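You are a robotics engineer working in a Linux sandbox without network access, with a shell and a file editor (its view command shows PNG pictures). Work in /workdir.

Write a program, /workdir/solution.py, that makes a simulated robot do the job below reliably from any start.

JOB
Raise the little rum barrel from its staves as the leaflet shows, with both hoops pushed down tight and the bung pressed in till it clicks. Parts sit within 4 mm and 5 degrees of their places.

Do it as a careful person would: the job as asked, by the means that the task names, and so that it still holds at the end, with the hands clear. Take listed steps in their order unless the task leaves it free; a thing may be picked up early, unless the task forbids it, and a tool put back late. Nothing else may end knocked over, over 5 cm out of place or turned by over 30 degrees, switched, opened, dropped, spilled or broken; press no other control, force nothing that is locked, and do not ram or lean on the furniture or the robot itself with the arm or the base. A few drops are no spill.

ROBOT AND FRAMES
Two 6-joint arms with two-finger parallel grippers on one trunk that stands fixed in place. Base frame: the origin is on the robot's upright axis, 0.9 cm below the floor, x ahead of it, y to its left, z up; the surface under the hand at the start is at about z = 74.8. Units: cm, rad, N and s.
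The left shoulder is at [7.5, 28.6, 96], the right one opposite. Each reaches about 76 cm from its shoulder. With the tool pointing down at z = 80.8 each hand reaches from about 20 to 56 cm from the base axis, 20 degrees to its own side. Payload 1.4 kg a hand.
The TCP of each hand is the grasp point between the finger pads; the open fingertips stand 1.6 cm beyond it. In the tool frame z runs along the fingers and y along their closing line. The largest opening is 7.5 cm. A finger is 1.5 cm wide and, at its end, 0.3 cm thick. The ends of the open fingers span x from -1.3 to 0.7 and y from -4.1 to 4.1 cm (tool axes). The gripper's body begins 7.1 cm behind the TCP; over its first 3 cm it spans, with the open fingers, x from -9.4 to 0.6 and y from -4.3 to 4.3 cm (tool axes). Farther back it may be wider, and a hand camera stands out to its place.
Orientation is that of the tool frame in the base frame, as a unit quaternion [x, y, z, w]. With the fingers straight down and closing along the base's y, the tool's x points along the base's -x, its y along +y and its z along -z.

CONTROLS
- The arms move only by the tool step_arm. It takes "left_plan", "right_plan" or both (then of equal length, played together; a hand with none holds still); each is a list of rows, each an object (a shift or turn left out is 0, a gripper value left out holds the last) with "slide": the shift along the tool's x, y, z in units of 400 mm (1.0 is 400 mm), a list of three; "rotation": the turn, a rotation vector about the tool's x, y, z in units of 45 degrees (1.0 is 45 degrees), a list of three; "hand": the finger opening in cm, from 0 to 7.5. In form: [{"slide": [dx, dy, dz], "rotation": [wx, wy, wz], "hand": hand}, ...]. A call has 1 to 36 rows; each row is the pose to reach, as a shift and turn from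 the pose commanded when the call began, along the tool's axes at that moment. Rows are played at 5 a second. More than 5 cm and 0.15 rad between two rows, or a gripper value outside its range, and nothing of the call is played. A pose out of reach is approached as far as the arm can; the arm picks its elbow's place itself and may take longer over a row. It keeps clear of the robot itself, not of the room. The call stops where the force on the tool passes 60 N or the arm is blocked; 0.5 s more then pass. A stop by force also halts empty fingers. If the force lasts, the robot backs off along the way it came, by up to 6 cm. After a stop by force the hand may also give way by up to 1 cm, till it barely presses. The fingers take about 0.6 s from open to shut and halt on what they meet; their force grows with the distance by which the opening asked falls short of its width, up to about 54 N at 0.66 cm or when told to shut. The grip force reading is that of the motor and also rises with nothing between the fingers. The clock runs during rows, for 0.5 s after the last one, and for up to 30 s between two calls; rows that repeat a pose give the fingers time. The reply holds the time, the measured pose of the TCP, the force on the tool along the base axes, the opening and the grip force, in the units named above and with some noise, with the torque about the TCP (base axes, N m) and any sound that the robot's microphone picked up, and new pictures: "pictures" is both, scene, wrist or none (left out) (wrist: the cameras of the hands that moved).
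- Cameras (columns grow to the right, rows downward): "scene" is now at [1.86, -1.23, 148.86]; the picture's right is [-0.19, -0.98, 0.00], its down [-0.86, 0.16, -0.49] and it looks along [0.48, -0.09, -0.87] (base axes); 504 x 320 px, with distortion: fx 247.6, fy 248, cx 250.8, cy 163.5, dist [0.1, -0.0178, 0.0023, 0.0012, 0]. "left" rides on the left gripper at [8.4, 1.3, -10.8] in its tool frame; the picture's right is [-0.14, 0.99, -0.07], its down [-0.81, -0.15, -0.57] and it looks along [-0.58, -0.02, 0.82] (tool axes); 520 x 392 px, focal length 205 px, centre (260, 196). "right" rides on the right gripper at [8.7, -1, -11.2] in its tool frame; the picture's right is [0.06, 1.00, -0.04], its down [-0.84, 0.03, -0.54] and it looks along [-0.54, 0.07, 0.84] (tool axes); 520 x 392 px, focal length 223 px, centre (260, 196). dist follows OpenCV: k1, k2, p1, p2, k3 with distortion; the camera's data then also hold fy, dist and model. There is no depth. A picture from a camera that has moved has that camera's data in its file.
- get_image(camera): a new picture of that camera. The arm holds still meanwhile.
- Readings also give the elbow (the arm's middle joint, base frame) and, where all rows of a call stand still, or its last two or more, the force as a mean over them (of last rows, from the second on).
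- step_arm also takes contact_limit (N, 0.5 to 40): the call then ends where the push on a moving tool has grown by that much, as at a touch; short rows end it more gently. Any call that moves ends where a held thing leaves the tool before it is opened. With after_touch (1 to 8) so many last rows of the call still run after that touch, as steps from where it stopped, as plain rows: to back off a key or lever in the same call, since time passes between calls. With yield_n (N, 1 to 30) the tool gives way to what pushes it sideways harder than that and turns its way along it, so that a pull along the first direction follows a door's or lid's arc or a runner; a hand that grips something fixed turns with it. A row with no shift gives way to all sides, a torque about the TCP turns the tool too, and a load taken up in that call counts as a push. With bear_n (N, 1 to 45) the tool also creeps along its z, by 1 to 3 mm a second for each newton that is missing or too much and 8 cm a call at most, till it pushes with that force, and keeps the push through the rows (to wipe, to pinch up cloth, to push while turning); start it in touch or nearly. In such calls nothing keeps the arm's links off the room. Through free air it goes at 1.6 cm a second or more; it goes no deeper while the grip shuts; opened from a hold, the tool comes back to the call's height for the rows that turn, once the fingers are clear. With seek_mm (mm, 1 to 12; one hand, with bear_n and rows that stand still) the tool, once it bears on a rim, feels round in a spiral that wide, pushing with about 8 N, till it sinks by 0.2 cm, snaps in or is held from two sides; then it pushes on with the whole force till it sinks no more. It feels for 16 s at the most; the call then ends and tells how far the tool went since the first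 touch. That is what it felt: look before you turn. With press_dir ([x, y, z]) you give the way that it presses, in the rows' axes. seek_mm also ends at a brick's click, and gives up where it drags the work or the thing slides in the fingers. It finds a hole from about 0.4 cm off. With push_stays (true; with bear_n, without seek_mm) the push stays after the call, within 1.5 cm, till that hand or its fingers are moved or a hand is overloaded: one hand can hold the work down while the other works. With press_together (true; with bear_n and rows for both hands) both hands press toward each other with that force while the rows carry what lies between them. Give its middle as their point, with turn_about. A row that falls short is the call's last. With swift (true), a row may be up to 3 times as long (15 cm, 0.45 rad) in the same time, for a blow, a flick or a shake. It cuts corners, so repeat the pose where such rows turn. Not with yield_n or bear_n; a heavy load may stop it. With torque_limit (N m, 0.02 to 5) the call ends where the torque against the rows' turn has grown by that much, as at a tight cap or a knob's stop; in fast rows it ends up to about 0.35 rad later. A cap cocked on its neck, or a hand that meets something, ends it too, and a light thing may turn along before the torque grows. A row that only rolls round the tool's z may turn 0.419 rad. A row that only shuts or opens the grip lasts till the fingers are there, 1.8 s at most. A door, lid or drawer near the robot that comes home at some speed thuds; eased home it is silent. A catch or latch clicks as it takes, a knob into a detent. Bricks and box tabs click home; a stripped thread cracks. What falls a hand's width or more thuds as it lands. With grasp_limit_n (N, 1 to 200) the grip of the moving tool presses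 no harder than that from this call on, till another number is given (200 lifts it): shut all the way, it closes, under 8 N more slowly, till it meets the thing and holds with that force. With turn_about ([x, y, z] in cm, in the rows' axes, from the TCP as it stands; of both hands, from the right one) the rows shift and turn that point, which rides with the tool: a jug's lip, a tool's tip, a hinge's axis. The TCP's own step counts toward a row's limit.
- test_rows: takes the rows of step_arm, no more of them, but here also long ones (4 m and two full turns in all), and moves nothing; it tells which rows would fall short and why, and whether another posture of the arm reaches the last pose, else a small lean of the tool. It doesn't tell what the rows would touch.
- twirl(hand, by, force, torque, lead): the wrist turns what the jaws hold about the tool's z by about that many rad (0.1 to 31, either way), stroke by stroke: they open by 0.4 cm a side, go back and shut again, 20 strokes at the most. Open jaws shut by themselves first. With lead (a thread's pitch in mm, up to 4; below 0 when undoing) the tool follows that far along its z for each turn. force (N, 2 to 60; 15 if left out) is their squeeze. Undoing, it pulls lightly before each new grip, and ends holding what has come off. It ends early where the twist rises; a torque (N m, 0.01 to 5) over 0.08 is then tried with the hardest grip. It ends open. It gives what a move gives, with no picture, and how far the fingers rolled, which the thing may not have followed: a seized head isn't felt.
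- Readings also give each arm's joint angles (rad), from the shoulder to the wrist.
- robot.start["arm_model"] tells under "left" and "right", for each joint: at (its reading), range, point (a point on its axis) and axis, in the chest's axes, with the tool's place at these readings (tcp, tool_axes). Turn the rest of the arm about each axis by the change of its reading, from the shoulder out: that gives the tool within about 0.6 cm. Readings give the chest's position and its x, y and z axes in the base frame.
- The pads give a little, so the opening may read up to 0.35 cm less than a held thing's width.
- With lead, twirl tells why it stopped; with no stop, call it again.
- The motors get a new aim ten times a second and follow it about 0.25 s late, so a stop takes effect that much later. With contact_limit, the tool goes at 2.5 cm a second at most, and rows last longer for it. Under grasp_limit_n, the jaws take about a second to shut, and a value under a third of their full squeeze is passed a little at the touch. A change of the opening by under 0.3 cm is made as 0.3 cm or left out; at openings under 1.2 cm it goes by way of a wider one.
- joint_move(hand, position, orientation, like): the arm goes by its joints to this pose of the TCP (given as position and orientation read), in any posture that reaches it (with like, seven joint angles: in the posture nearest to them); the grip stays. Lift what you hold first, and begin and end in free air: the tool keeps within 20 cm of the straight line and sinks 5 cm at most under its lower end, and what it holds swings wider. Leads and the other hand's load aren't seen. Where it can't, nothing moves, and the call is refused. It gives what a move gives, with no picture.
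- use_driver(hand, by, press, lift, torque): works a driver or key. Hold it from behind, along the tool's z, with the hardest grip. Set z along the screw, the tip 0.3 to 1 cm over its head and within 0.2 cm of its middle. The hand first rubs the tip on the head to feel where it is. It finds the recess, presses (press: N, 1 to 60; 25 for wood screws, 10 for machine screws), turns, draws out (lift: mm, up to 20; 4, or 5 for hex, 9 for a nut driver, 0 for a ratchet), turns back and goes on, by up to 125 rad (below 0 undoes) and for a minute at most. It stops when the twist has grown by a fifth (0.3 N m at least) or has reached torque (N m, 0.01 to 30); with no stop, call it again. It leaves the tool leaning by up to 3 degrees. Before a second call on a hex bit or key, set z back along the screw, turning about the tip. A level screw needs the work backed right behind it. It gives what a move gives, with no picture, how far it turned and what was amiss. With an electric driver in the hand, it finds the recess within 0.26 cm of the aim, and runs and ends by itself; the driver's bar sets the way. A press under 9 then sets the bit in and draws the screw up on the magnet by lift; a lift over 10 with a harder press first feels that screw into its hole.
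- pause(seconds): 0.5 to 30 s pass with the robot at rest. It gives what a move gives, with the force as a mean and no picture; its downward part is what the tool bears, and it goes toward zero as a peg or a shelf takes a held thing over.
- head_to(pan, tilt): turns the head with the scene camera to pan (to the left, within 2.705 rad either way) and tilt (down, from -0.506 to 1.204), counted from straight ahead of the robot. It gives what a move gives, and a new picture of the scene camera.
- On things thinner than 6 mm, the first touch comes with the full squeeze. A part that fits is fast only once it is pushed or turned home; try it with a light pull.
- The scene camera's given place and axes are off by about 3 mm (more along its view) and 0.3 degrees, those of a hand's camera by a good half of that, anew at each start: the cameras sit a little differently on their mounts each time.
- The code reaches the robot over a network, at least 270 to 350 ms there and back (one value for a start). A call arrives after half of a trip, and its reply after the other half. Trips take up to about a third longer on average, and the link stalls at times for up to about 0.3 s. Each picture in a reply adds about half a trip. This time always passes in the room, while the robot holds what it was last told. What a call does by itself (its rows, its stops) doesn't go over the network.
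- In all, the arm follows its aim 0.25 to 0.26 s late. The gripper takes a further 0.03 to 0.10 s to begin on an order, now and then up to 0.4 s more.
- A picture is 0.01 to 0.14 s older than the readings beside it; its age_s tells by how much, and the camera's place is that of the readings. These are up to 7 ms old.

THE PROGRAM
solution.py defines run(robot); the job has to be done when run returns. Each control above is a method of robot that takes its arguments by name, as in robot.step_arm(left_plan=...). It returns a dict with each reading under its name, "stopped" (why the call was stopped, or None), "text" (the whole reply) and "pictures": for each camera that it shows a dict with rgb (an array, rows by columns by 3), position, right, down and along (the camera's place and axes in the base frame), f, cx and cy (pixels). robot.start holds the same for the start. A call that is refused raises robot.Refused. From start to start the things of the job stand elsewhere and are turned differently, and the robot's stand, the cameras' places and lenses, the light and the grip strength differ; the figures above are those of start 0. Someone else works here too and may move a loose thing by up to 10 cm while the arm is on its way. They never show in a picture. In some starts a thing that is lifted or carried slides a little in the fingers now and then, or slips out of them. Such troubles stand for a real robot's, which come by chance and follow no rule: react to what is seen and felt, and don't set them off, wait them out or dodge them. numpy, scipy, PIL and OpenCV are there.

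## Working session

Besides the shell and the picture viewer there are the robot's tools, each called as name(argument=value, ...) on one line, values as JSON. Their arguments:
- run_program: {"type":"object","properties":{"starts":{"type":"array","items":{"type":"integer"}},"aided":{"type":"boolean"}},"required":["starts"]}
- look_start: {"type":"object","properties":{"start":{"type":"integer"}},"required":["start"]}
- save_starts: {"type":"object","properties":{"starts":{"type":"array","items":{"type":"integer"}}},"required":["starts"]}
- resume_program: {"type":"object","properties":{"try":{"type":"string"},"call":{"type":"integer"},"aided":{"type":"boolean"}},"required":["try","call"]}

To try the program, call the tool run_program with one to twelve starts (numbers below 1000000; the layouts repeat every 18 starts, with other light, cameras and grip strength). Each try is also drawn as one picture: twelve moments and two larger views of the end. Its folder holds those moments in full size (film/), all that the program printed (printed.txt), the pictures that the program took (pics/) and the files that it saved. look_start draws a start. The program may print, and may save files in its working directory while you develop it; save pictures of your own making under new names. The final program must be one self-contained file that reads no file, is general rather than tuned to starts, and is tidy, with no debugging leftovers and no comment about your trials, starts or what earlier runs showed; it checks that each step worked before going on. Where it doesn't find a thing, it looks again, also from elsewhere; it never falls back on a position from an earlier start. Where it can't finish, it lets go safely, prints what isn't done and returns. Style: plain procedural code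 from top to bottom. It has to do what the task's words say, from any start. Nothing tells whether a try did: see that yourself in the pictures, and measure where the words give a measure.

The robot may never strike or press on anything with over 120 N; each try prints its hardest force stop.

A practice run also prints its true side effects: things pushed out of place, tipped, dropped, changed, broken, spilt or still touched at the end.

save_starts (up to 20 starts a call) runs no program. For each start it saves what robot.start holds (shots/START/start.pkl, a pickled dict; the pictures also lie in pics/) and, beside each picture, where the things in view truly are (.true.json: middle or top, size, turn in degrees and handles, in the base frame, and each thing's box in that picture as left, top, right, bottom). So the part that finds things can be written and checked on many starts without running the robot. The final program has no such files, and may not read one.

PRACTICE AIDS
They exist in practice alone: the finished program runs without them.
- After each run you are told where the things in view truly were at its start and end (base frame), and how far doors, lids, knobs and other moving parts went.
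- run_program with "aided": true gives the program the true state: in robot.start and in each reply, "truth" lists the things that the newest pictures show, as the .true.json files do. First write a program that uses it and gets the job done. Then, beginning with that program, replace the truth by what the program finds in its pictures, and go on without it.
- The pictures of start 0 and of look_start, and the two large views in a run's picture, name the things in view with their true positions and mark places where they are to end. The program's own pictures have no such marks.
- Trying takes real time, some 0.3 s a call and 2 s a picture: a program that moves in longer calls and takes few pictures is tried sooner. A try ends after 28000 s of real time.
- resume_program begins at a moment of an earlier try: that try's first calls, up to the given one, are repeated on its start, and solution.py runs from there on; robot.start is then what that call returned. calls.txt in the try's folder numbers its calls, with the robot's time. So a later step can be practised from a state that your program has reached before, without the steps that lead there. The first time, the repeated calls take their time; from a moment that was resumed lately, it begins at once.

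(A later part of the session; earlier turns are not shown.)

```bash
cd /workdir && sed -n 1,300p src/8_taking.py
```

```text
# ---------------------------------------------------------------- taking things and passing them on

STAND_OFF = 5.0
HEAD_DIP = 0.15       # the tilt at which the head goes in between the staves
PASSED_ON = STAVES + tuple(HOOPS)
PARTS = PASSED_ON + ("head", "bung")
SQUARE = np.array(rectangle(-1, 1, -1, 1, 0))
LEADING_POINTS = {kind: SQUARE * [0.5, 1.8, 0] + [-1.1, 0, -STAVE_END] if kind in STAVES else 0.6 * SHAPES[kind]["radius"] * SQUARE
                  for kind in SHAPES}


def grip_family(spots, frames, slants, depths, widths, costs=0.0):
    """Grips that meet a thing at these spots, close along the frames' y and come along their z, slanted about y."""
    spot, flip, slant, depth = grid(np.arange(len(spots)), [0, np.pi], slants, depths)
    T = (shift(*np.transpose(spots)) @ frames)[spot] @ spin(EZ, flip) @ spin(EY, -slant) @ shift(0.3 * depth, 0, depth - FINGERTIP)
    return {"T": T, "held": T, "slide": 0 * depth, "width": np.broadcast_to(widths, len(spots))[spot], "span": np.max(widths) + 0 * depth,
            "cost": np.broadcast_to(costs, len(spots))[spot] + 0.8 * (slant - 0.2) ** 2 + 0.4 / depth ** 2}


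def scoop_family(rims, slants, tilts, width, span):
    """Grips that slide one finger under a raised rim, which tilts up as they shut. The rims' y points down, their z inward."""
    rim, flip, slant, tilt, drop = grid(np.arange(len(rims)), [0, np.pi], slants, tilts, [0.45, 0.6, 0.8, 1.0])
    fingers = spin(EZ, flip) @ spin(EY, -slant) @ shift(0, 0, -FINGERTIP)
    return {"T": rims[rim] @ shift(0, drop, -0.3) @ spin(EX, -tilt) @ shift(0, -span / 2 - 0.4) @ fingers,
            "held": rims[rim] @ shift(0, -width / 2, np.minimum(drop / np.sin(tilt), 2.0)) @ fingers,
            "slide": np.minimum(0.6 + drop / np.tan(tilt), 2.3), "width": width + 0 * drop, "span": span + 0 * drop,
            "cost": 1 + 2 * (slant - 0.1) ** 2 + 2 * (np.sin(tilt) / drop) ** 2 + 0.3 / drop ** 2 + 2.5 * (tilt > 0.6)}


def stave_grips(size):
    """By the edges, or by the faces from a side or from an end."""
    def radii(z):
        return [np.interp(z, STAVE_SECTIONS[:, 0], column) for column in STAVE_SECTIONS.T[1:]]

    z, roll, way = grid([-5.0, -4.0, -3.0, -1.5, 0, 1.5, 4.0, 5.0], [-0.2, 0, 0.2], [1, -1])
    outside = radii(z)[1]
    families = [grip_family(size * np.c_[outside * np.cos(EIGHTH / 2) - STAVE_RADIUS, 0 * z, z],
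                            spin(EZ, roll) @ spin(EY, way * np.pi / 2), [-0.6, -0.3, 0, 0.25, 0.5, 0.75, 1.0], [0.42, 0.55, 0.7, 0.9, 1.4],
                            2 * size * outside * np.sin(EIGHTH / 2), 0.01 * (z + 2) ** 2 + 2.5 * abs(roll))]
    z, roll, way = grid([-5.2, -3.5, -1.8, 0, 1.4, 3.7], [-0.2, 0, 0.2], [1, -1])
    inside, outside = radii(z)
    families.append(grip_family(size * np.c_[(inside + outside) / 2 - STAVE_RADIUS, 0 * z, z],
                                spin(EY, -0.04 * z) @ spin(EZ, roll) @ spin(EX, way * np.pi / 2) @ spin(EZ, np.pi / 2),
                                [-0.4, -0.1, 0.2, 0.5, 0.8], [0.8, 1.4], size * (outside - inside), 0.01 * (z + 2) ** 2 + 3 * abs(roll)))
    for z, lean, way, depth in ((-6.3, 0.17, 0, 1.1), (6.27, -0.21, np.pi, 1.0)):
        inside, outside = radii(z)
        families.append(grip_family(size * np.array([[(inside + outside) / 2 - STAVE_RADIUS, 0, z]]),
                                    spin(EY, lean) @ spin(EX, way) @ spin(EZ, np.pi / 2), np.arange(-0.2, 0.9, 0.12), [depth],
                                    size * (outside - inside)))
        rim = shift(-0.5 * size, 0, np.sign(z) * size * STAVE_END) @ spin(EY, lean) @ spin(EX, way) @ spin(EZ, -np.pi / 2)
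        families.append(scoop_family(rim[None], [-0.1, 0.25, 0.6], [0.2, 0.35, 0.5], size * 1.4, 6.6))
    z, way = grid([-6.5, -5.5, -4.5, -3, 4, 5, 6], [1, -1])
    rims = shift(*size * np.array([radii(z)[1] * np.cos(EIGHTH / 2) - STAVE_RADIUS, way * radii(z)[1] * np.sin(EIGHTH / 2), z]))
    families.append(scoop_family(rims @ spin(EX, way * np.pi / 2) @ spin(EZ, -np.pi / 2), [-0.1, 0.1, 0.3], [0.4, 0.55, 0.7], size * 1.3, 5.2))
    z, way = grid([-2, 0, 2], [1, -1])
    rims = shift(*size * np.array([radii(z)[0] - STAVE_RADIUS, 2.35 * way, z]))
    families.append(scoop_family(rims @ spin(EX, way * np.pi / 2) @ spin(EZ, np.pi / 2), [-0.1, 0.1, 0.3], [0.35, 0.5], size * 1.3, 5.2))
    return joined(families)


def round_grips(size, kind):
    """The head by its collar, the bung by its cap, a hoop or the foot's band by its wall."""
    if kind in ("head", "bung"):
        width, rolls, slants = (3.12, [0.2], []) if kind == "head" else (2.52, [0.35, 0.62, 0.72], [-1.1, -0.82, 0.42, 0.7, 0.9, 1.1])
        bearing, roll = grid(np.arange(24) * np.pi / 24, np.r_[0, rolls, np.negative(rolls)])
        height = 1.7 + 0 * roll if kind == "head" else 2.2 - 0.3 * abs(roll)
        return grip_family(size * np.outer(height, EZ), spin(EZ, bearing) @ spin(EX, np.pi + roll), [-0.55, -0.28, 0, 0.28, 0.55] + slants,
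                           [0.65], size * (width * np.cos(roll) + 1.2 * np.sin(abs(roll))), 5 * abs(roll))
    around = spin(EZ, np.arange(24) * np.pi / 12)
    lower, upper, height = HOOPS.get(kind, (5.28, 6.29, BAND_HEIGHT))
    return grip_family(size * apply(around, [[0, upper - 0.08, height]])[:, 0],
                       around @ spin(EX, np.pi + np.arctan2(lower - upper, height)), [-0.55, -0.28, 0, 0.28, 0.5, 0.75],
                       [0.55 * min(height, 3) * size], 0.3)


def grips_for(w, kind):
    """Poses of the tool on a thing, with its width there and what speaks against each. The firm ones serve in mid-air."""
    kind = kind.replace("tap", "oak")
    if kind not in w["grips"]:
        grips = w["grips"][kind] = stave_grips(w["size"]) if kind in STAVES else round_grips(w["size"], kind)
        grips["firm"] = (grips["cost"] < grips["cost"].min() + 0.15) | by_upper_end(grips) & (grips["slide"] == 0)
    return w["grips"][kind]


def by_upper_end(grips):
    return (grips["held"][:, 2, 3] > 5.3) & (grips["held"][:, 2, 2] < -0.5) & (grips["width"] < 3)


def reach_costs(w, hand, least, poses, *more):
    """How awkward these tool poses are for this arm, each together with the further ones, and its postures in them."""
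    q, room = postures(w, hand, poses)
    for other in more:
        near, other_room = postures(w, hand, other)
        room = np.where(abs(near - q).max(-1) < 0.7, np.minimum(room, other_room), 0)
    return np.where(room > least, 0.08 / np.maximum(room, 0.03), np.inf), q


def with_air(scene, q, costs, least, count=400):
    """Adds to the lowest of these costs for a lack of air around the postures; the others are given up."""
    best = np.argsort(costs)[:count]
    best, result = best[np.isfinite(costs[best])], np.full(len(costs), np.inf)
    if len(best):
        air = clearance(scene, q[best])
        result[best] = np.where(air > least, costs[best] + 0.1 / (air - least + 0.15).clip(0.1), np.inf)
    return result


def taking_costs(w, hand, thing, grips, onward=0.0, without=(), gaps=(1.8, 0.8)):
    """For each grip: how awkward it is to take the thing so from where it lies and go on, and the opening for it."""
    poses, lowest = thing["T"] @ grips["T"], hull(w, thing)[:, 2].min()
    scene = scene_for(w, hand, None, without, alone=True) | {"floor": lowest if abs(lowest - w["table"]) < 0.7 else w["table"]}
    costs, q = reach_costs(w, hand, 0.02, poses, poses @ shift(0, 0, -STAND_OFF), shift(-1, 0, 3) @ poses,
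                           poses @ shift(0, 0, grips["slide"]))
    tips = apply(poses, FINGERTIP * EZ + SQUARE * [0.45, 0.5, 0] + SQUARE * EY * np.where(grips["slide"], grips["span"], grips["width"])[:, None, None] / 2)
    costs += grips["cost"] + onward + np.where(tips[..., 2].min(1) > scene["floor"], 0, np.inf)
    costs += sum(6 / (1 + (norm(apply(poses, 3 * SQUARE) - apply(T, 3 * SQUARE)).max(1) / 2.5) ** 2) for T in thing["missed"])
    best, openings = np.full(len(costs), np.inf), np.zeros(len(costs))
    for span in np.unique(grips["span"]):
        for gap, extra in zip(gaps, (np.where(grips["slide"], np.inf, 0), 0.7)):
            scene["opening"] = min(span + gap, 7.5)
            tried = with_air(scene, q, np.where(grips["span"] == span, costs + extra, np.inf), 0.08, 500)
            for back in (1.5, STAND_OFF):
                tried = with_air(scene, joints_for(hand, poses @ shift(0, 0, -back)), tried, 0.15, 100)
            openings, best = np.where(tried < best, scene["opening"], openings), np.minimum(tried, best)
    return best, openings


def upright(thing, places):
    return thing["kind"] in STAVES and places[..., 2, 2].min() > 0.9


def hovering(thing, places):
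    """Where a thing is held before it is set down at these places."""
    if upright(thing, places):
        return places @ shift(1.5, 0, 4.5)
    return shift(0, 0, 3.5) @ places @ spin(EY, HEAD_DIP * (thing["kind"] == "head"))


def placing_costs(w, hand, thing, grips, places, least_room, least_air):
    """For each grip and each of these poses of the thing: how awkward it is to set it down there from above."""
    costs = np.full((len(grips["held"]), len(places)), np.inf)
    usable = by_upper_end(grips) if upright(thing, places) else grips["cost"] < grips["cost"].min() + (1.2 if thing["kind"] in PASSED_ON else 9)
    for family in (usable & (grips["width"] > 4), usable & (grips["width"] <= 4)):
        if family.any():
            poses, above = ((T @ grips["held"][family, None]).reshape(-1, 4, 4) for T in (places, hovering(thing, places)))
            reach, q = reach_costs(w, hand, least_room, poses, above, poses @ shift(0, 0, -3.5))
            scene = scene_for(w, hand, grips["width"][family].max() + 0.6, [thing], alone=True) | {"load": np.zeros((0, 3))}
            reach = reach.reshape(-1, len(places)) + grips["cost"][family, None]
            reach[reach.argsort().argsort() > 400 / family.sum() + 2] = np.inf
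            costs[family] = with_air(scene, q, reach.ravel(), least_air, 15000).reshape(reach.shape)
    return costs


def steer(w, hand, thing, place, eyes, within, tries=4, slack=0.6):
    """Brings the tool, or what it holds, to a pose in the thing's frame, as seen by these hands. Trims the aim for the arm's sag."""
    arm = w["arms"][hand]
    for _ in range(tries):
        aim = thing["T"] @ place @ (inverse(arm["grip"]) if arm["held"] else pose())
        glide(w, hand, shift(*arm["trim"]) @ aim)
        short = (aim - tool(w, hand))[:3, 3]
        arm["trim"] = np.clip(arm["trim"] + 0.6 * max(norm(short) - 0.15, 0) * unit(short), -0.3, [0.3, 0.3, 0.8])
        check_hold(w, hand)
        look(w, *eyes)
        now = arm["held"]["T"] if arm["held"] else tool(w, hand)
        marks = w["size"] * LEADING_POINTS[arm["held"]["kind"]] if arm["held"] else FINGERTIP * np.array([EZ])
        miss = norm(apply(now, marks) - apply(thing["T"] @ place, marks)).max()
        say("  steer", hand, "miss", miss, apply(inverse(thing["T"] @ place) @ now, marks).mean(0) - marks.mean(0), np.degrees(difference(inverse(thing["T"] @ place) @ now, pose())[:3]), arm["trim"])  # DEV
        if miss < within:
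            break
    if miss > within + slack:
        raise RuntimeError("the %s hand stayed %.1f cm off its aim" % (hand, miss))


def give_up_on(w, thing, trouble):
    """Ends the step, and drops the belief about where this thing lies."""
    if not holder(w, thing):
        lose(thing)
    raise RuntimeError(trouble)


def confirm(w, thing, least=0.45):
    """Makes sure that the last look bore out the belief about a thing."""
    if thing["shown"] > 25 and thing["support"] < least:
        give_up_on(w, thing, "the %s is not where it was thought to be" % thing["kind"])


def close_on(w, hand, thing, grips, number):
    """Shuts the fingers on a thing, and checks its width between them."""
    arm = w["arms"][hand]
    before = arm["opening"]
    if not attempt(w, set_fingers, hand, 0):
        set_fingers(w, hand, 0)
    if not max(grips["width"][number] - 0.55, 0.08) < arm["opening"] < grips["width"][number] + 0.4:
        set_fingers(w, hand, before)
        glide(w, hand, tool(w, hand) @ shift(0, 0, -STAND_OFF))
        give_up_on(w, thing, "the %s hand missed its grip on the %s" % (hand, thing["kind"]))
    giver = holder(w, thing)
    if giver:
        w["arms"][giver]["held"] = None
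    arm.update(held=thing, width=grips["width"][number], meant=inverse(grips["held"][number]))
    if grips["slide"][number]:
        put(w, thing, tool(w, hand) @ inverse(grips["held"][number]), [0.15] * 3 + [0.6] * 3)
    else:
        off_centre = (inverse(tool(w, hand)) @ thing["T"] @ grips["T"][number])[1, 3]
        put(w, thing, shift(*-off_centre * tool(w, hand)[:3, 1]) @ thing["T"], [0.06] * 3 + [0.3] * 3)


def approach(w, hand, thing, grip, opening):
    """Brings the tool to a pose on a thing at rest. Where its own camera shows little of the thing, the other hand watches."""
    eyes = [hand]
    park(w, OTHER[hand])
    travel(w, hand, joints_for(hand, thing["T"] @ grip @ shift(0, 0, -STAND_OFF)), opening)
    forget(w, thing["terms"], [0.03] * 3 + [0.2] * 3, 1.0)
    look(w, hand, reaches=(12, 7, 4, 2))
    if thing["shown"] < 45:
        eyes = HANDS
        watch(w, OTHER[hand], thing["T"][:3, 3], np.array([joints(w, hand), joints_for(hand, thing["T"] @ grip)]))
        relocate(w, thing, [thing["T"]], *eyes)
    confirm(w, thing)
    steer(w, hand, thing, grip @ shift(0, 0, -2), eyes, 0.3, 2)
    confirm(w, thing)
    steer(w, hand, thing, grip, eyes, 0.15, 2)
    park(w, OTHER[hand])


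def take(w, hand, thing, grips, number, opening):
    """Takes a thing from where it lies, and lifts it clear."""
    thing["missed"].append(thing["T"] @ grips["T"][number])
    approach(w, hand, thing, grips["T"][number], opening)
    if grips["slide"][number]:
        start = thing["T"] @ grips["T"][number]
        glide(w, hand, shift(*grips["slide"][number] * unit(start[:3, 2] * [1, 1, 0])) @ start, step=0.4)
    close_on(w, hand, thing, grips, number)
    lift(w, hand, 6)
    thing["missed"].clear()
    inspect(w, thing, hand)
    if thing["support"] - chance_fit(thing) < 0.62:
        watch(w, OTHER[hand], thing["T"][:3, 3], joints(w, hand)[None])
        inspect(w, thing, *HANDS)


def chance_fit(thing):
    """How much support a wrong pose may gain by chance, with so few of a thing's edge points in view."""
    return 1.25 / np.sqrt(thing["shown"] + 1)


def relocate(w, thing, guesses, *eyes):
    """Finds a thing that may have jumped to near any of these poses, the likeliest first.
    The less of a held thing is in view, the better any pose but the first has to fit."""
    views, found = [picture(w, hand) for hand in eyes], []
    others = [other for other in known(w, thing, the(w, "leaflet")) if any(in_sight(view, other, 42) for view in views)]
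    for T in guesses:
        guess = {"kind": thing["kind"], "T": T}
        share = settle(w, views, guess, others, (14, 8, 4, 2), ANY_WAY / 2)
        found.append((share - bool(found and holder(w, thing)) * chance_fit(guess), guess["T"]))
        share, T = max(found, key=lambda pair: pair[0])
        if share > 0.85 - 0.004 * len(found):
            break
    say("  inspect", len(found), found[0][0], share, difference(T, thing["T"]))  # DEV
    put(w, thing, T if share > 0.5 else thing["T"], [0.04] * 3 + [0.3] * 3)
    fit_world(w, views, (6, 4, 2), PLAY / 4, 42)
    dev_look(w, views)  # DEV
    return views


def slipped(w, thing):
    """Poses that a held thing may have got to by sliding or turning in the fingers, since the last look or since it was taken."""
    hand = holder(w, thing)
    starts = [w["arms"][hand]["grip"], w["arms"][hand]["meant"]] * 50
    slips = w["dice"].normal(0, [0.12, 0.2, 0.06, 0.5, 0.1, 0.5], (100, 6)) * np.interp(np.arange(100), [0, 15, 45, 100], [0, 1.5, 1.5, 3.5])[:, None]
    return [tool(w, hand) @ nudged(pose(), slip) @ start for slip, start in zip(slips, starts)]


def inspect(w, thing, *eyes):
    """Finds how a held thing sits in the hand."""
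    study_staves(w, relocate(w, thing, slipped(w, thing), *eyes), [thing])


def lift(w, hand, height):
    """Raises the tool, and draws it in where the arm is too short for that."""
    start = tool(w, hand)
    inward = unit((arm_root(hand) - start[:3, 3]) * [1, 1, 0])
    poses = shift(*np.transpose(height * (EZ + np.arange(0, 1, 0.1)[:, None] * inward))) @ start
    glide(w, hand, poses[np.minimum(postures(w, hand, poses)[1], 0.02).argmax()])
    check_hold(w, hand)


def park(w, hand):
    if norm(joints(w, hand) - PARKED) > 0.3:
        travel(w, hand, PARKED)


def crowding(many, one):
    """For each of many grips on a thing: how much that gripper and one in the other grip are in each other's way."""
    balls = np.r_[PALM_BALLS, [(0, 0, 0.6, 1), (-0.8, 0, -1.4, 1.7), (-2, 0, -4.4, 2.8)]]
    gaps = (cdist(apply(many, balls[:, :3]).reshape(-1, 3), apply(one, balls[:, :3])) - balls[:, 3]).min(1)
    gaps = (gaps.reshape(len(many), -1) - balls[:, 3]).min(1)
    return np.where(gaps > 1, 2 / gaps.clip(1, 4), np.inf)
```

```bash
cd /workdir && sed -n 301,600p src/8_taking.py
```

```text
def meeting_poses(w, count):
    return pose(Rotation.random(count, random_state=w["dice"]).as_matrix(),
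                w["dice"].uniform([26, -20, w["table"] + 10], [48, 20, w["table"] + 34], (count, 3)))


def passing_costs(w, grips, held):
    """For each giving hand, each firm grip of the other, and each of these tool poses of its own: how awkward that is."""
    firm, marks = grips["T"][grips["firm"]], [[0, 0, 0], [-4, 0, -16], [9, 0, -12]]
    if "chances" not in grips:
        poses = meeting_poses(w, 5000)
        left, right = (np.float32([postures(w, hand, poses @ T)[1] > 0.15 for T in firm]) for hand in HANDS)
        grips["chances"] = {"left": right @ left.T, "right": left @ right.T}
    like = cdist(apply(held, marks).reshape(-1, 9), apply(firm, marks).reshape(-1, 9)).argmin(1)
    costs = np.array([crowding(held, T) for T in firm]) + grips["cost"][grips["firm"], None] + 0.7
    return {hand: costs + 5 / (grips["chances"][hand][:, like] + 0.5) for hand in HANDS}


def onward_costs(w, thing, grips, places):
    """For each hand and grip: how awkward it is to get the thing to one of the places, from hand to hand if need be."""
    placing = onward = {hand: placing_costs(w, hand, thing, grips, places, 0.14, 0.0).min(1) for hand in HANDS}
    if thing["kind"] in PASSED_ON:
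        passing = grips["passing"] = grips.get("passing") or passing_costs(w, grips, grips["held"])
        for _ in range(3):
            onward = {hand: np.minimum(placing[hand], (passing[hand] + onward[OTHER[hand]][grips["firm"], None]).min(0)) for hand in HANDS}
    say("placing", [placing[hand].min() for hand in HANDS])  # DEV
    return onward


def plan_meeting(w, giver, grips, onward, variety):
    """The giver's posture for passing on what it holds, and the grip in which the other hand takes it."""
    arm, taker = w["arms"][giver], OTHER[giver]
    own, back, poses = inverse(arm["grip"]), shift(0, 0, -STAND_OFF), meeting_poses(w, 40000)
    costs = np.where(grips["firm"], onward, np.inf)
    costs[grips["firm"]] += passing_costs(w, grips, own[None])[giver][:, 0]
    chosen = np.argsort(costs + w["dice"].uniform(0, variety, len(costs)))[:min(np.sum(costs <= costs.min() + 2 * variety), 15)]
    giving, _ = reach_costs(w, giver, 0.1, poses @ own, poses @ own @ back)
    giving += 0.03 * (poses[:, 2, 3] - w["table"]) + 0.1 * (12 - inside_table(w, poses[:, :3, 3])).clip(0)
    giving += 0.1 * (18 - norm(poses[:, :2, 3] - site_of(w))).clip(0)
    poses, giving = poses[np.isfinite(giving)], giving[np.isfinite(giving)]
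    tools = poses @ grips["T"][chosen, None]
    total = reach_costs(w, taker, 0.1, tools, tools @ back)[0] + giving + costs[chosen, None]
    scenes = scene_for(w, giver, alone=True), scene_for(w, taker, 7.5, alone=True)
    total[total.argsort().argsort() > 80] = np.inf
    for k, n in zip(*np.unravel_index(np.argsort(total, None)[:np.isfinite(total).sum()], total.shape)):
        giver_q = joints_for(giver, poses[n] @ own @ shift(0, 0, np.linspace(0, -STAND_OFF, 3)))
        taker_q = joints_for(taker, tools[k, n] @ shift(0, 0, np.linspace(0, -STAND_OFF, 3)))
        (a, radii), (b, _) = arm_balls(giver, giver_q, arm["width"] + 2), arm_balls(taker, taker_q, grips["width"][chosen[k]] + 2)
        gaps = norm(a[:, None, :, None] - b[None, :, None]) - radii - radii[:, None]
        if (gaps.min() > 1.0 and min(gaps[..., -10:].min(), gaps[..., -10:, :].min()) > 3
                and min(clearance(scene, q).min() for scene, q in zip(scenes, (giver_q, taker_q))) > 2.5):
            return giver_q[0], chosen[k]
    return None


def pass_on(w, giver, posture, grips, number):
    """Passes what one hand holds to the other."""
    taker, thing, grip = OTHER[giver], w["arms"][giver]["held"], grips["T"][number]
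    park(w, taker)
    travel(w, giver, posture)
    for _ in range(2):
        ready = thing["T"] @ grip @ shift(0, 0, -STAND_OFF)
        travel(w, taker, joints_for(taker, ready), min(grips["width"][number] + 2.2, 7.5))
        inspect(w, thing, *HANDS)
        confirm(w, thing, 0.58)
        if norm(apply(inverse(ready) @ thing["T"] @ grip, -STAND_OFF * EZ)) < 1.2:
            break
    steer(w, taker, thing, grip @ shift(0, 0, -3), HANDS, 0.4, 2)
    steer(w, taker, thing, grip, HANDS, 0.15, 3)
    close_on(w, taker, thing, grips, number)
    set_fingers(w, giver, w["arms"][giver]["width"] + 2)
    glide(w, giver, tool(w, giver) @ shift(0, 0, -STAND_OFF))
    check_hold(w, taker)
    inspect(w, thing, *HANDS)
    confirm(w, thing)


def present_grip(w, hand):
    arm = w["arms"][hand]
    return {"held": inverse(arm["grip"])[None], "width": np.array([arm["width"]]), "cost": np.zeros(1)}


def burden(w, thing):
    """The things that lie on this one."""
    own = skin(w, thing)
    plan, found = cKDTree(own[:, :2]), []
    for other in known(w, thing, the(w, "leaflet")):
        points = skin(w, other)
        gap, below = plan.query(points[:, :2], distance_upper_bound=0.25)
        rise = points[gap < 1, 2] - own[below[gap < 1], 2]
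        if len(rise) > 10 and rise.mean() > 0.5 and not other["kind"].endswith("block"):
            found.append(other)
    return found


def pick_up(w, things, grips, onward):
    """Takes the handiest of these like things, those near the foot first. Tells whether any could be taken."""
    options = []
    for thing in things:
        for hand in HANDS if not burden(w, thing) and len(thing["missed"]) < 2 else ():
            costs, openings = taking_costs(w, hand, thing, grips, onward[hand])
            costs += 0.2 * min(norm(thing["T"][:2, 3] - site_of(w) - [5, 0]), 25)
            options.append((costs.min(), hand, thing, grips, costs.argmin(), openings[costs.argmin()]))
    cost, *choice = min(options, key=lambda option: option[0], default=[np.inf])
    if np.isfinite(cost):
        say("take", choice[1]["kind"], choice[1]["T"][:3, 3], choice[0], "costs", np.array([o[0] for o in options]).round(1), "grip", grips["T"][choice[3]][:3, 3], grips["T"][choice[3]][:3, 2], choice[4])  # DEV
        take(w, *choice)
    return np.isfinite(cost)


def fetch(w, things, places, depth=3):
    """Gets the handiest of these like things into a hand that can set it at one of the places. Gives hand and place.
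    Where none can be taken, works toward that, through at most depth things that are in each other's way."""
    lay_aside(w, things)
    kind = things[0]["kind"]
    grips = grips_for(w, kind)
    onward = onward_costs(w, things[0], grips, places)
    if not any(holder(w, thing) for thing in things) and not pick_up(w, things, grips, onward):
        for thing in things:
            del thing["missed"][:-1]
        badly_turned = [thing for thing in things if not thing["missed"] and at_hand(w, thing)]
        if badly_turned and places[0, 2, 3] > w["table"] + 9:
            set_down(w, badly_turned[0], free_places(w, badly_turned[0], site_of(w)))
        elif depth:
            any(free_up(w, thing, site_of(w), depth - 1) for thing in things)
        raise RuntimeError("no hand could take the %s as it lay" % kind)
    thing = next(thing for thing in things if holder(w, thing))
    for _ in range(6):
        if thing["kind"] != kind:
            raise RuntimeError("the stave in hand is no %s" % kind)
        hand = holder(w, thing)
        snap(w, "held")  # DEV
        costs = placing_costs(w, hand, thing, present_grip(w, hand), places, 0.05, -0.35)[0]
        if np.isfinite(costs.min()):
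            return hand, costs.argmin()
        meetings = (plan_meeting(w, hand, grips, onward[OTHER[hand]], variety) for variety in [0.5] * 6 + [1, 1, 3, 6, 6])
        meeting = kind in PASSED_ON and next(filter(None, meetings), None)
        if not meeting:
            break
        say("pass", hand, meeting[0], grips["T"][meeting[1]][:3, 3], grips["T"][meeting[1]][:3, 2])  # DEV
        pass_on(w, hand, meeting[0], grips, meeting[1])
    raise RuntimeError("no hand can bring the %s to its place" % kind)


def let_go(w, hand, gap=0.6):
    """Opens the fingers by this gap and backs off. A finger that is caught is rocked free."""
    arm = w["arms"][hand]
    if arm["push"].any():
        ease_off(w, hand)
    thing, arm["held"] = arm["held"], None
    set_fingers(w, hand, max(arm["width"], arm["opening"]) + gap)
    put(w, thing, thing["T"], [0.04] * 3 + [0.3] * 3)
    start = tool(w, hand)
    glide(w, hand, start @ shift(0, 0, -3.5))
    for swing in (0.12, 0.25):
        if norm((tool(w, hand) - start)[:3, 3]) < 2.5:
            say("CAUGHT", swing)  # DEV
            glide(w, hand, *start @ shift(0, 0, FINGERTIP - np.linspace(0, 1.5, 8)) @ spin(EY, swing * np.tile([1, -1], 4)) @ shift(0, 0, -FINGERTIP),
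                  start @ shift(0, 0, -3.5))


# ---------------------------------------------------------------- making room on the table

def plan_of(w, things):
    """The things' outlines as seen from above."""
    return cKDTree(np.concatenate([hull(w, thing)[::2, :2] for thing in things] + [np.zeros((1, 2))]))


def free_places(w, thing, site, turn=None):
    """Poses in which a thing can lie, or touch if turned so, on the bare table, clear of the others and of the barrel's site."""
    x, y, yaw, side = w["dice"].uniform([24, -48, 0, 0], [56, 48, 2 * np.pi, 1], (3000, 4)).T
    places = shift(x, y) @ spin(EZ, yaw)
    if turn is not None:
        places = places @ pose(turn)
    elif thing["kind"] in STAVES:
        places = places @ spin(EY, np.where((side > 0.5) | (thing["kind"] == "tap stave"), -np.pi / 2, np.pi / 2))
    points = apply(places, carrying(w, {}, thing, pose())["load"])
    places[:, 2, 3] += w["table"] - (w["size"] * SHAPES[thing["kind"]]["quads"] @ places[:, 2, :3].T).min((0, 1))
    air = np.minimum(plan_of(w, known(w, thing)).query(points[..., :2], distance_upper_bound=9)[0], inside_table(w, points) - 2)
    air = np.minimum(air, norm(points[..., :2] - site) - 11).min(1)
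    return places[np.argsort(0.02 * norm(places[:, :2, 3] - [35, 0]) - air.clip(max=3.5))[:min((air > 0.8).sum(), 50)]]


def set_down(w, thing, places, depth=3):
    """Takes a thing to one of these poses on the table."""
    if not len(places):
        raise RuntimeError("no room on the table for the %s" % thing["kind"])
    hand, number = fetch(w, [thing], places, depth)
    say("set down", thing["kind"], places[number][:3, 3])  # DEV
    park(w, OTHER[hand])
    travel(w, hand, joints_for(hand, hovering(thing, places[number]) @ inverse(w["arms"][hand]["grip"])))
    look(w, hand)
    for height in (1.2, -0.1):
        steer(w, hand, {"T": shift(0, 0, height)}, places[number], [hand], 0.4, 2, 1.5)
    let_go(w, hand, 1.2)
    look(w, hand, reaches=(12, 7, 4, 2))
    park(w, hand)
    confirm(w, thing)


def ease_of_taking(w, thing, without=()):
    return min(taking_costs(w, hand, thing, grips_for(w, thing["kind"]), 0, without)[0].min() for hand in HANDS)


def at_hand(w, thing):
    return not burden(w, thing) and np.isfinite(ease_of_taking(w, thing))


def shoves(w, thing):
    """Ways to push or drag a thing along the table: a frame at its outline or top with x along the way, the stroke, and its pose then."""
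    is_stave, axis = thing["kind"] in STAVES, thing["T"][:3, 2]
    for number in range(0, 8, 1 + is_stave):
        frame = shift(*thing["T"][:2, 3], w["table"]) @ spin(EZ, np.arctan2(axis[1], axis[0]) + number * EIGHTH)
        points = apply(inverse(frame), hull(w, thing))
        for aside, stroke in [(0, 4), (0, 8)] + [(-5.5, 4.5), (5.5, 4.5)] * (is_stave and number % 4 == 2):
            across = points[abs(points[:, 1] - aside) < 1.2, 0]
            move = spin(EZ, -np.arctan(stroke / aside)) if aside else shift(stroke)
            if len(across):
                yield (frame @ shift(across.max() - 0.5 if thing["kind"] in HOOPS else across.min(), aside), stroke,
                       frame @ move @ inverse(frame) @ thing["T"])
        for stroke in (4, 8) if is_stave and abs(thing["T"][2, 0]) > 0.9 else ():
            yield frame @ shift(1, 0, points[norm(points[:, :2]) < 1.5, 2].max()), stroke, shift(*stroke * frame[:3, 0]) @ thing["T"]


def plan_shove(w, thing):
    """The push with shut fingers that makes a thing easiest to take: its cost, the hand, its first and last pose,
    the thing's pose then, and whether the fingers are on top."""
    back, yaw, pitch = grid([0.7, 1.2, 1.8], [-0.5, 0, 0.5], [-0.5, 0, 0.3, 0.55, 0.75, 0.9])
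    hooks = grip_family(np.outer(-back, EX), spin(EZ, yaw) @ spin(EY, pitch) @ END_FOR_END @ spin(EZ, np.pi / 2),
                        [-0.3, 0, 0.3, 0.6], [1.0], 0.0, abs(yaw) + 2 * pitch ** 2)
    tips = apply(hooks["T"], FINGERTIP * EZ + SQUARE * [0.6, 0.25, 0])
    hooks["T"][:, :3, 3] += np.c_[-np.repeat(back, len(tips) // len(back)), 0 * tips[:, 0, 0], 0.3 + np.ptp(tips[..., 2], axis=1) / 2] - tips.mean(1)
    lying = [other for other in loose(w, *PARTS) if other is not thing and not upright(other, other["T"])]
    firm, light = (cKDTree(np.concatenate([hull(w, other) for other in group] + [np.zeros((1, 3))])) for group in (known(w, thing, *lying), lying))
    best, points = (np.inf,), w["size"] * SHAPES[thing["kind"]]["edge"][::3]
    for frame, stroke, result in shoves(w, thing):
        swept = apply(tool_line(thing["T"], result, 1.5)[1:], points)
        cost = sum(weight * np.isfinite(tree.query(swept, distance_upper_bound=0.4)[0]).any(1).mean() for weight, tree in ((12, firm), (4, light)))
        if inside_table(w, result[:3, 3]) < 6 or cost > 8:
            continue
        far = min(norm(result[:2, 3] - arm_root(hand)[:2]) for hand in HANDS)
        cost += min(ease_of_taking(w, thing | {"T": result}, [thing]), 8) + 0.2 * abs(far - 40)
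        cost += (frame[2, 3] > w["table"] + 0.5) + w["dice"].uniform(0, 1)
        tools = hooks | {"T": inverse(thing["T"]) @ frame @ hooks["T"]}
        ends = frame @ shift(stroke + 0.5) @ hooks["T"]
        for hand in HANDS if cost < best[0] else ():
            reach, q = reach_costs(w, hand, 0.02, ends, shift(0, 0, 3) @ ends)
            costs = taking_costs(w, hand, thing, tools, cost + with_air(scene_for(w, hand, 0, [thing], True), q, reach, 0.1), gaps=[0])[0]
            if costs.min() < best[0]:
                best = (costs.min(), hand, tools["T"][costs.argmin()], inverse(thing["T"]) @ ends[costs.argmin()], result,
                        frame[2, 3] > w["table"] + 0.5)
    return best


def shove(w, thing):
    """Pushes a thing to where it can be taken. Tells whether there was a way to."""
    cost, *plan = plan_shove(w, thing)
    if plan:
        hand, first, last, result, on_top = plan
        say("shove", thing["kind"], thing["T"][:3, 3], "to", result[:3, 3], hand, cost, on_top)  # DEV
        approach(w, hand, thing, first, 0)
        if on_top:
            glide(w, hand, shift(0, 0, -0.7) @ thing["T"] @ first, push=-4 * EZ)
        glide(w, hand, shift(0, 0, -0.7 * on_top) @ thing["T"] @ last, step=0.4, push=-4 * on_top * EZ)
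        thing["T"] = result
        lift(w, hand, 5)
        park(w, hand)
        lose(thing)
        look_around(w)
    return bool(plan)


def neighbours(w, thing):
    """The loose parts close to a thing, the nearest first."""
    plan = plan_of(w, [thing])
    gaps = [(plan.query(hull(w, other)[::3, :2])[0].min() - 0.3 * (hull(w, other)[:, 2].max() - w["table"]), other)
            for other in loose(w, *PARTS) if other is not thing]
    return [other for gap, other in sorted(gaps, key=lambda pair: pair[0]) if gap < 3]


def free_up(w, thing, site, depth=2):
    """Does one thing toward getting at a part: lays aside what is in its way, or pushes it. Tells whether it could."""
    above, near = burden(w, thing), neighbours(w, thing)
    crowded = above or np.isfinite(ease_of_taking(w, thing, near))
    if not crowded and shove(w, thing):
        return True
    for other in above or near:
        if at_hand(w, other):
            set_down(w, other, free_places(w, other, site), depth)
            return True
    return bool(crowded and shove(w, thing)) or depth > 0 and any(free_up(w, other, site, depth - 1) for other in near)
```

```bash
cd /workdir && sed -n 1,300p src/9_job.py
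```

```text
# ---------------------------------------------------------------- the job

SURVEY = np.array([[0.89, -0.14, 1.63, 1.3, 1.6, 0.88], [-0.44, -0.21, 2.13, 1.01, 0.9, 1.86], [-0.42, -0.06, 1.89, 1.3, 1.41, -0.33],
                   [0.9, 0.15, 1.86, 0.75, 2.32, -1.83], [0.64, 0.74, 0.84, 1.3, 1.79, -1.89], [0.05, 0.47, 1.28, 1.42, 1.98, -1.83],
                   [-0.31, 0.28, 1.4, 1.13, 1.53, -1.88], [-0.47, -0.24, 1.88, 0.93, 1.57, -1.68]])
MOST_TROUBLES = 11
BARREL_TOP = GROOVE_HEIGHT + 2 * STAVE_END
SEAT_HEIGHTS = {"wide hoop": 12.8, "head": 16.35, "small hoop": 16.39, "bung": 17.28}
PRESSED_AT = {"wide hoop": (6.35, 1.76), "head": (3.0, 0.78), "small hoop": (5.45, 1.48), "bung": (0, 2.8)}     # radius, height
BUNG_FORCE = 48
FLEX = 0.03       # how far the fingertips give unknown to the motors, in cm per N
SPIRAL = spin(EZ, np.arange(19) * 1.1) @ shift(np.r_[np.linspace(0, 0.4, 18), 0]) @ spin(EZ, np.arange(19) * -1.1)


def get_bearings(w):
    views = []
    for hand in HANDS:
        set_command(w, hand, tool_pose(hand, PARKED))
    for hand in HANDS:
        for q in [*SURVEY, PARKED]:
            if set_command(w, hand, tool_pose(hand, q)):
                views.append(picture(w, hand))
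    calibrate(w, views)
    find_table(w, views)
    find_size(w, views)
    find_things(w, views, KINDS)
    take_stock(w, views)
    dev_look(w, views)  # DEV
    say("stock", " ".join("%s:%s" % (t["kind"][:4], "LOST" if t["T"] is None else "%d" % (100 * t["support"])) for t in w["things"]))  # DEV


def look_around(w):
    """Looks over the table from fresh places, also at where missing things last were."""
    views = []
    missing = [thing["was"][:3, 3] for thing in w["things"] if thing["T"] is None and "was" in thing]
    for hand in HANDS:
        if w["arms"][hand]["held"]:
            continue
        scene, tour = scene_for(w, hand, 0), list((SURVEY + w["dice"].normal(0, 0.04, SURVEY.shape)))
        for point in missing[:2]:
            q, cameras = viewpoints(w, hand, np.r_[point[:2], w["table"]], (34, 40), (0.9, 1.2))
            high = tool_pose(hand, q)[:, 2, 3] > w["table"] + 20
            tour += [first_clear(w, scene, q[high], cameras[high, :3, 3] @ way, 3) for way in (EX, -EX + EY, -EX - EY)]
        for q in tour:
            if q is not None and clearance(scene, q)[0] > 2.5 and attempt(w, travel, hand, q, 0):
                views.append(picture(w, hand))
        park(w, hand)
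    take_stock(w, views)
    for thing in w["things"]:
        thing["sought"] += 1
    dev_look(w, views)  # DEV
    say("stock", " ".join("%s:%s" % (t["kind"][:4], "LOST" if t["T"] is None else "%d" % (100 * t["support"])) for t in w["things"]))  # DEV
    if the(w, "foot")["T"] is None:
        raise RuntimeError("no foot was found")
    note_seats(w)


def site_costs(w, sites):
    """For each of these sites of the foot: how awkward its farthest slot and the barrel's top are for the hands."""
    grips = grips_for(w, "oak stave")
    tools = stave_seat(w, np.arange(0, 8, 0.5), 4.5, 1.5)[:, None] @ grips["T"][by_upper_end(grips) & (grips["slide"] == 0)]
    tools = shift(*sites.T, w["table"])[:, None, None] @ tools
    room = np.max([postures(w, hand, tools)[1] for hand in HANDS], (0, 3)).min(1)
    return 1.2 / room.clip(0.01) + 0.1 * norm(sites - [38, 0]) + 0.6 * (sites[:, 0] - 43).clip(0)


def slide_foot(w, site, turns):
    """Slides the foot by its band along the table to a site, and turns it by one of these angles on the way."""
    foot, grips, options = the(w, "foot"), grips_for(w, "foot"), []
    shares = np.linspace(0, 1, 8)
    ways = shift(*np.outer(site - foot["T"][:2, 3], shares))[:, None] @ foot["T"] @ spin(EZ, np.outer(shares, turns))
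    for hand in HANDS:
        q, room = postures(w, hand, ways[:, None] @ grips["T"][:, None])
        room = room[1:].min(0) * (abs(np.diff(q, axis=0)).max((0, -1)) < 0.5)
        onward = np.where(room.max(1) > 0.03, 0.1 / room.max(1).clip(0.03), np.inf)
        scene = scene_for(w, hand, 1.5, [foot], alone=True)
        for stage in q[1::2, np.arange(len(room)), room.argmax(1)]:
            onward = with_air(scene, stage, onward, 0.3)
        costs, openings = taking_costs(w, hand, foot, grips, onward)
        options.append((costs.min(), hand, costs.argmin(), openings[costs.argmin()], room[costs.argmin()].argmax()))
    cost, hand, number, opening, turn = min(options)
    say("slide foot", foot["T"][:2, 3], site, turns[turn], hand, cost)  # DEV
    if np.isinf(cost):
        free_up(w, foot, site)
        raise RuntimeError("no hand could slide the foot")
    foot["missed"].append(foot["T"] @ grips["T"][number])
    approach(w, hand, foot, grips["T"][number], opening)
    close_on(w, hand, foot, grips, number)
    try:
        glide(w, hand, *shift(0, 0, 0.2) @ ways[:, turn] @ inverse(w["arms"][hand]["grip"]), step=0.4)
        steer(w, hand, {"T": pose()}, ways[-1, turn], [hand], 0.7, 2, 2)
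        bear(w, hand, -3 * EZ, tool(w, hand))
    finally:
        if holder(w, foot):
            let_go(w, hand, 1.5)
    look(w, hand, reaches=(12, 7, 4, 2))
    park(w, hand)
    confirm(w, foot)


def place_foot(w):
    """Stands the foot where the hands reach all round it, with nothing lying on it."""
    foot, sites = the(w, "foot"), np.transpose(grid(np.arange(30, 50.1, 1.0), np.arange(-16, 16.1, 1.0)))
    awkward = site_costs(w, sites) + 99 * (inside_table(w, sites) < 10)
    for _ in range(10):
        others, here = known(w, foot), foot["T"][:2, 3]
        gaps = np.array([plan_of(w, [other]).query(np.linspace(here, sites, 6))[0] - 8.3 * w["size"] for other in others])
        on_it = gaps[:, 0, 0] < [-1.8 if hull(w, other)[:, 2].max() < w["table"] + 3.5 else -0.3 for other in others]
        met = (gaps[:, -1] < 0.7) | (gaps.min(1) < np.minimum(gaps[:, 0] - 0.15, 0.4))
        bother = np.array([1.5 + 3 * upright(other, other["T"]) if other["kind"] in PARTS else 99 for other in others])
        costs = awkward + bother @ met + 0.2 * (2.5 - gaps[:, -1]).clip(0, 1.8).sum(0)
        moving = costs.min() < site_costs(w, here[None])[0] - 1.3
        site = sites[costs.argmin()] if moving else here
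        in_way = [other for other, hit in zip(others, on_it | moving & met[:, costs.argmin()]) if hit and other["kind"] in PARTS]
        say("site", site, [t["kind"] for t in in_way])  # DEV
        if in_way:
            move_part(w, in_way, site)
        elif moving:
            slide_foot(w, site, np.linspace(-0.9, 0.9, 7))
        else:
            return
    raise RuntimeError("no room for the foot")


def move_part(w, things, site):
    """Lays the handiest of these parts aside. Where it can't be taken yet, does one thing toward that."""
    thing = min(things, key=lambda thing: len(burden(w, thing)) * 99 + min(ease_of_taking(w, thing), 50))
    if at_hand(w, thing):
        set_down(w, thing, free_places(w, thing, site))
    elif not free_up(w, thing, site):
        raise RuntimeError("no way to get at the %s" % thing["kind"])


def gather_parts(w):
    """Brings nearer the parts that no hand could take with the barrel standing in the way."""
    while w["gathered"] < 6:
        foot = the(w, "foot")["T"]
        later = w | {"things": w["things"] + [{"kind": "tap stave", "T": foot @ stave_seat(w, slot, out=0.5)} for slot in range(8)]}
        hard = [thing for thing in loose(w, *PARTS) if ease_of_taking(later, thing, neighbours(w, thing)) > 9]
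        if not hard:
            return
        w["gathered"] += 1
        move_part(w, hard, foot[:2, 3])


def band_view(w, slot):
    """A low, close picture of the foot's band at this slot, if a hand can take one."""
    frame = the(w, "foot")["T"] @ spin(EZ, slot * EIGHTH) @ shift(6 * w["size"], 0, 3.5 * w["size"])
    point, options = frame[:3, 3], []
    for hand in HANDS:
        scene = scene_for(w, hand, 0, alone=True)
        q, cameras = viewpoints(w, hand, point, (13, 15, 18, 22), (0.2, 0.35, 0.5, 0.65))
        sight = cameras[:, :3, 3] - point
        cost = norm(sight) / 15 - 3 * unit(sight) @ frame[:3, 0] + w["dice"].uniform(0, 0.2, len(q))
        cost += sum(np.isfinite(scene["points"].query(point + far * unit(sight), distance_upper_bound=0.8)[0]) for far in range(3, 13))
        best = first_clear(w, scene, q, cost, 2)
        if best is not None:
            options.append((cost[norm(q - best).argmin()], hand, best))
    cost, hand, q = min(options, key=lambda option: option[0], default=(np.inf, None, None))
    say("band view", slot, cost, hand)  # DEV
    if cost > 0.5:
        return []
    park(w, OTHER[hand])
    travel(w, hand, q, 0)
    views = look(w, hand, reaches=(12, 7, 4, 2))
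    confirm(w, the(w, "foot"))
    return views


def rivet_scores(w, view):
    """For each half degree round the foot: how clearly the view shows two bright dots side by side on its band."""
    bearing, z = np.meshgrid(np.radians(np.arange(0, 360, 0.5)), np.arange(3.1, 4.3, 0.05))
    radius, foot = np.interp(z, [GROOVE_HEIGHT, BAND_HEIGHT], [5.72, 6.29]), the(w, "foot")["T"]
    points = w["size"] * np.stack([radius * np.cos(bearing), radius * np.sin(bearing), z], -1)
    ahead = apply(inverse(view["T"]) @ foot @ spin(EZ, -yaw_of(foot)), points)
    spots = pixels(view, ahead)
    depth, _ = first_hits(view, faces_in_view(w, view, known(w)), spots[::7].reshape(-1, 2))
    seen = (depth.reshape(4, -1) > ahead[::7, :, 2] - 0.4).all(0) & sample(view["clear"], spots).all(0)
    band = gaussian_filter(tones(sample(view["smooth"], spots))[..., 0], 1.5, mode=("nearest", "wrap"))
    around = [np.roll(band, np.round(7 * way[:2]).astype(int), (0, 1)) for way in spin(EZ, np.arange(8) * EIGHTH)[:, 0]]
    dots = (band - np.sort(around, 0)[-3])[7:-7]
    pairs = np.minimum(np.roll(dots, 7, 1), np.roll(dots, -8, 1)).max(0) * minimum_filter1d(seen, 45, mode="wrap")
    return np.clip(pairs - 0.02, 0, 0.2)


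def find_rivets(w):
    """Counts the foot's slots from the one over the rivets of its band. Where they can't be seen, turns the foot."""
    foot, scores = the(w, "foot"), np.zeros(720)
    for slot in range(8):
        for view in band_view(w, slot) if scores.max() < 0.14 else ():
            scores += gaussian_filter(rivet_scores(w, view), 2, mode="wrap")
    say("rivets", scores.max() * 100, 100 * np.roll(scores, 30 - scores.argmax())[60:].max())  # DEV
    if scores.max() < 0.015 + 2 * np.roll(scores, 30 - scores.argmax())[60:].max():
        if not burden(w, foot):
            slide_foot(w, foot["T"][:2, 3], [1.3, 1.6, 1.9])
        raise RuntimeError("the foot's rivets were not to be seen")
    foot["T"] = foot["T"] @ spin(EZ, np.radians(scores.argmax() / 2) - yaw_of(foot["T"]))
    say("rivets off by", [(t['yaw'] - 90 - np.degrees(yaw_of(foot["T"])) + 180) % 360 - 180 for t in DEV["truth"] if t["name"] == "barrel foot"])  # DEV
    foot["seat"] = "foot"
    note_seats(w)


def ready_foot(w):
    lay_aside(w)
    place_foot(w)
    gather_parts(w)
    find_rivets(w)


def note_seats(w):
    """Notes which staves stand in which slots of the foot. A foot that was lost takes its turn from the tap stave in it."""
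    foot = the(w, "foot")
    for thing in sorted(known(w), key=lambda thing: thing["kind"] != "tap stave"):
        if upright(thing, thing["T"]) and not holder(w, thing):
            marks = w["size"] * LEADING_POINTS[thing["kind"]]
            leading = thing["kind"] == "tap stave" and foot["seat"] is None
            x, y = (inverse(foot["T"]) @ thing["T"])[:2, 3]
            seats = foot["T"] @ stave_seat(w, np.array([np.arctan2(y, x) / EIGHTH]) if leading else np.arange(8))
            miss = norm(apply(seats, marks) - apply(thing["T"], marks)).max(1)
            thing["seat"] = int(miss.argmin()) if miss.min() < 0.65 and thing["T"][2, 2] > 0.97 else None
            if leading and thing["seat"] == 0:
                foot.update(T=foot["T"] @ spin(EZ, np.arctan2(y, x)), seat="foot")


def stave_seat(w, slot, height=0.0, out=0.0, lean=0.0, aside=0.0):
    """In the foot's frame: a stave in its slot, or with its lower end so far from there."""
    heel = w["size"] * np.array([-1.1, 0, -STAVE_END])
    return (spin(EZ, slot * EIGHTH) @ shift(w["size"] * STAVE_RADIUS + heel[0] + out, aside, w["size"] * GROOVE_HEIGHT + height)
            @ spin(EY, lean) @ shift(*-heel))


def take_posts(w, hand, first, last, point, facing, opening=None):
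    """Takes a hand to the first of the poses that it is to work in, and the other to watch the point; all in the foot's frame."""
    foot = the(w, "foot")
    working = joints_for(hand, foot["T"] @ np.array([first, last]))
    park(w, OTHER[hand])
    travel(w, hand, working[0], opening)
    watch(w, OTHER[hand], apply(foot["T"], point), working, foot["T"][:3, :3] @ facing)
    views = look(w, *HANDS, reaches=(12, 7, 4, 2))
    confirm(w, foot)
    return views


def bring(w, things, places, point, facing=0 * EX):
    """Holds one of these like things over one of these places in the foot's frame. Gives hand, thing and place."""
    hand, number = fetch(w, things, the(w, "foot")["T"] @ places)
    thing, in_hand = w["arms"][hand]["held"], w["arms"][hand]["grip"]
    views = take_posts(w, hand, hovering(thing, places[number]) @ inverse(in_hand), places[number] @ inverse(in_hand), point, facing)
    if thing["support"] < 0.7:
        views = relocate(w, thing, slipped(w, thing), *HANDS)
    confirm(w, thing)
    if study_staves(w, views, [thing]):
        raise RuntimeError("the stave in hand is the wrong one or the wrong way round")
    snap(w, "over")  # DEV
    return hand, thing, places[number]


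def raise_stave(w, slot):
    foot, seat = the(w, "foot"), stave_seat(w, slot)
    things = loose(w, STAVES[slot == 0])
    astray = [thing for thing in things if norm(thing["T"][:2, 3] - foot["T"][:2, 3]) < 8 or holder(w, thing)]
    hand, thing, _ = bring(w, astray or things, seat[None], apply(seat, -3 * EZ), seat[:3, 0])
    steer(w, hand, foot, stave_seat(w, slot, 3.6, 1.0, 0.04), HANDS, 0.2)
    steer(w, hand, foot, stave_seat(w, slot, 3.3, 0.25, 0.04), HANDS, 0.12)
    for out in (0.13, 0.3, 0.5, 0.7):      # the band guides it past the edge of the foot's middle
        steer(w, hand, foot, stave_seat(w, slot, 1.7, out, 0.03), HANDS, out)
        steer(w, hand, foot, stave_seat(w, slot, 0.7, out, 0.02), HANDS, 0.1 + out, 2, 1.2)
        steer(w, hand, foot, stave_seat(w, slot, -0.2, out / 2 - 0.1, 0.01), HANDS, 0.2 + out, 2, 2)
        for push in (2, 4):
            if (thing["T"] - foot["T"] @ seat)[2, 3] > 0.35:
                say("wiggle", (inverse(foot["T"] @ seat) @ thing["T"])[2, 3])  # DEV
                work_in(w, hand, 2 * out * seat[:3, 0] - push * EZ, *seat @ SPIRAL)
        if (thing["T"] - foot["T"] @ seat)[2, 3] < 0.6:
            break
    else:
        raise RuntimeError("the %s would not go into its slot" % thing["kind"])
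    let_go(w, hand)
    look(w, *HANDS)
    say("seated", slot, difference(inverse(foot["T"] @ stave_seat(w, slot)) @ thing["T"], pose()) * [57, 57, 57, 1, 1, 1], thing["support"])  # DEV
    confirm(w, thing)
    note_seats(w)
    if thing["seat"] != slot:
        raise RuntimeError("the %s does not stand in its slot" % thing["kind"])


def seat_of(w, kind, rise=0.0, yaw=0.0):
    """In the foot's frame: a hoop, the head or the bung in its place, or so far above it."""
    return shift(0, 0, w["size"] * SEAT_HEIGHTS[kind] + rise) @ spin(EZ, yaw)


def off_seat(w, thing):
    """How far a hoop, the head or the bung is above its place, how far beside it, and how much it is tilted."""
    T = inverse(the(w, "foot")["T"] @ seat_of(w, thing["kind"])) @ thing["T"]
    say("  off seat", thing["kind"], T[2, 3], T[:2, 3], np.degrees(T[:2, 2]), thing["support"])  # DEV
    return T[2, 3], norm(T[:2, 3]), norm(T[:2, 2])


def on_the_way_down(w, kind, height, T):
```

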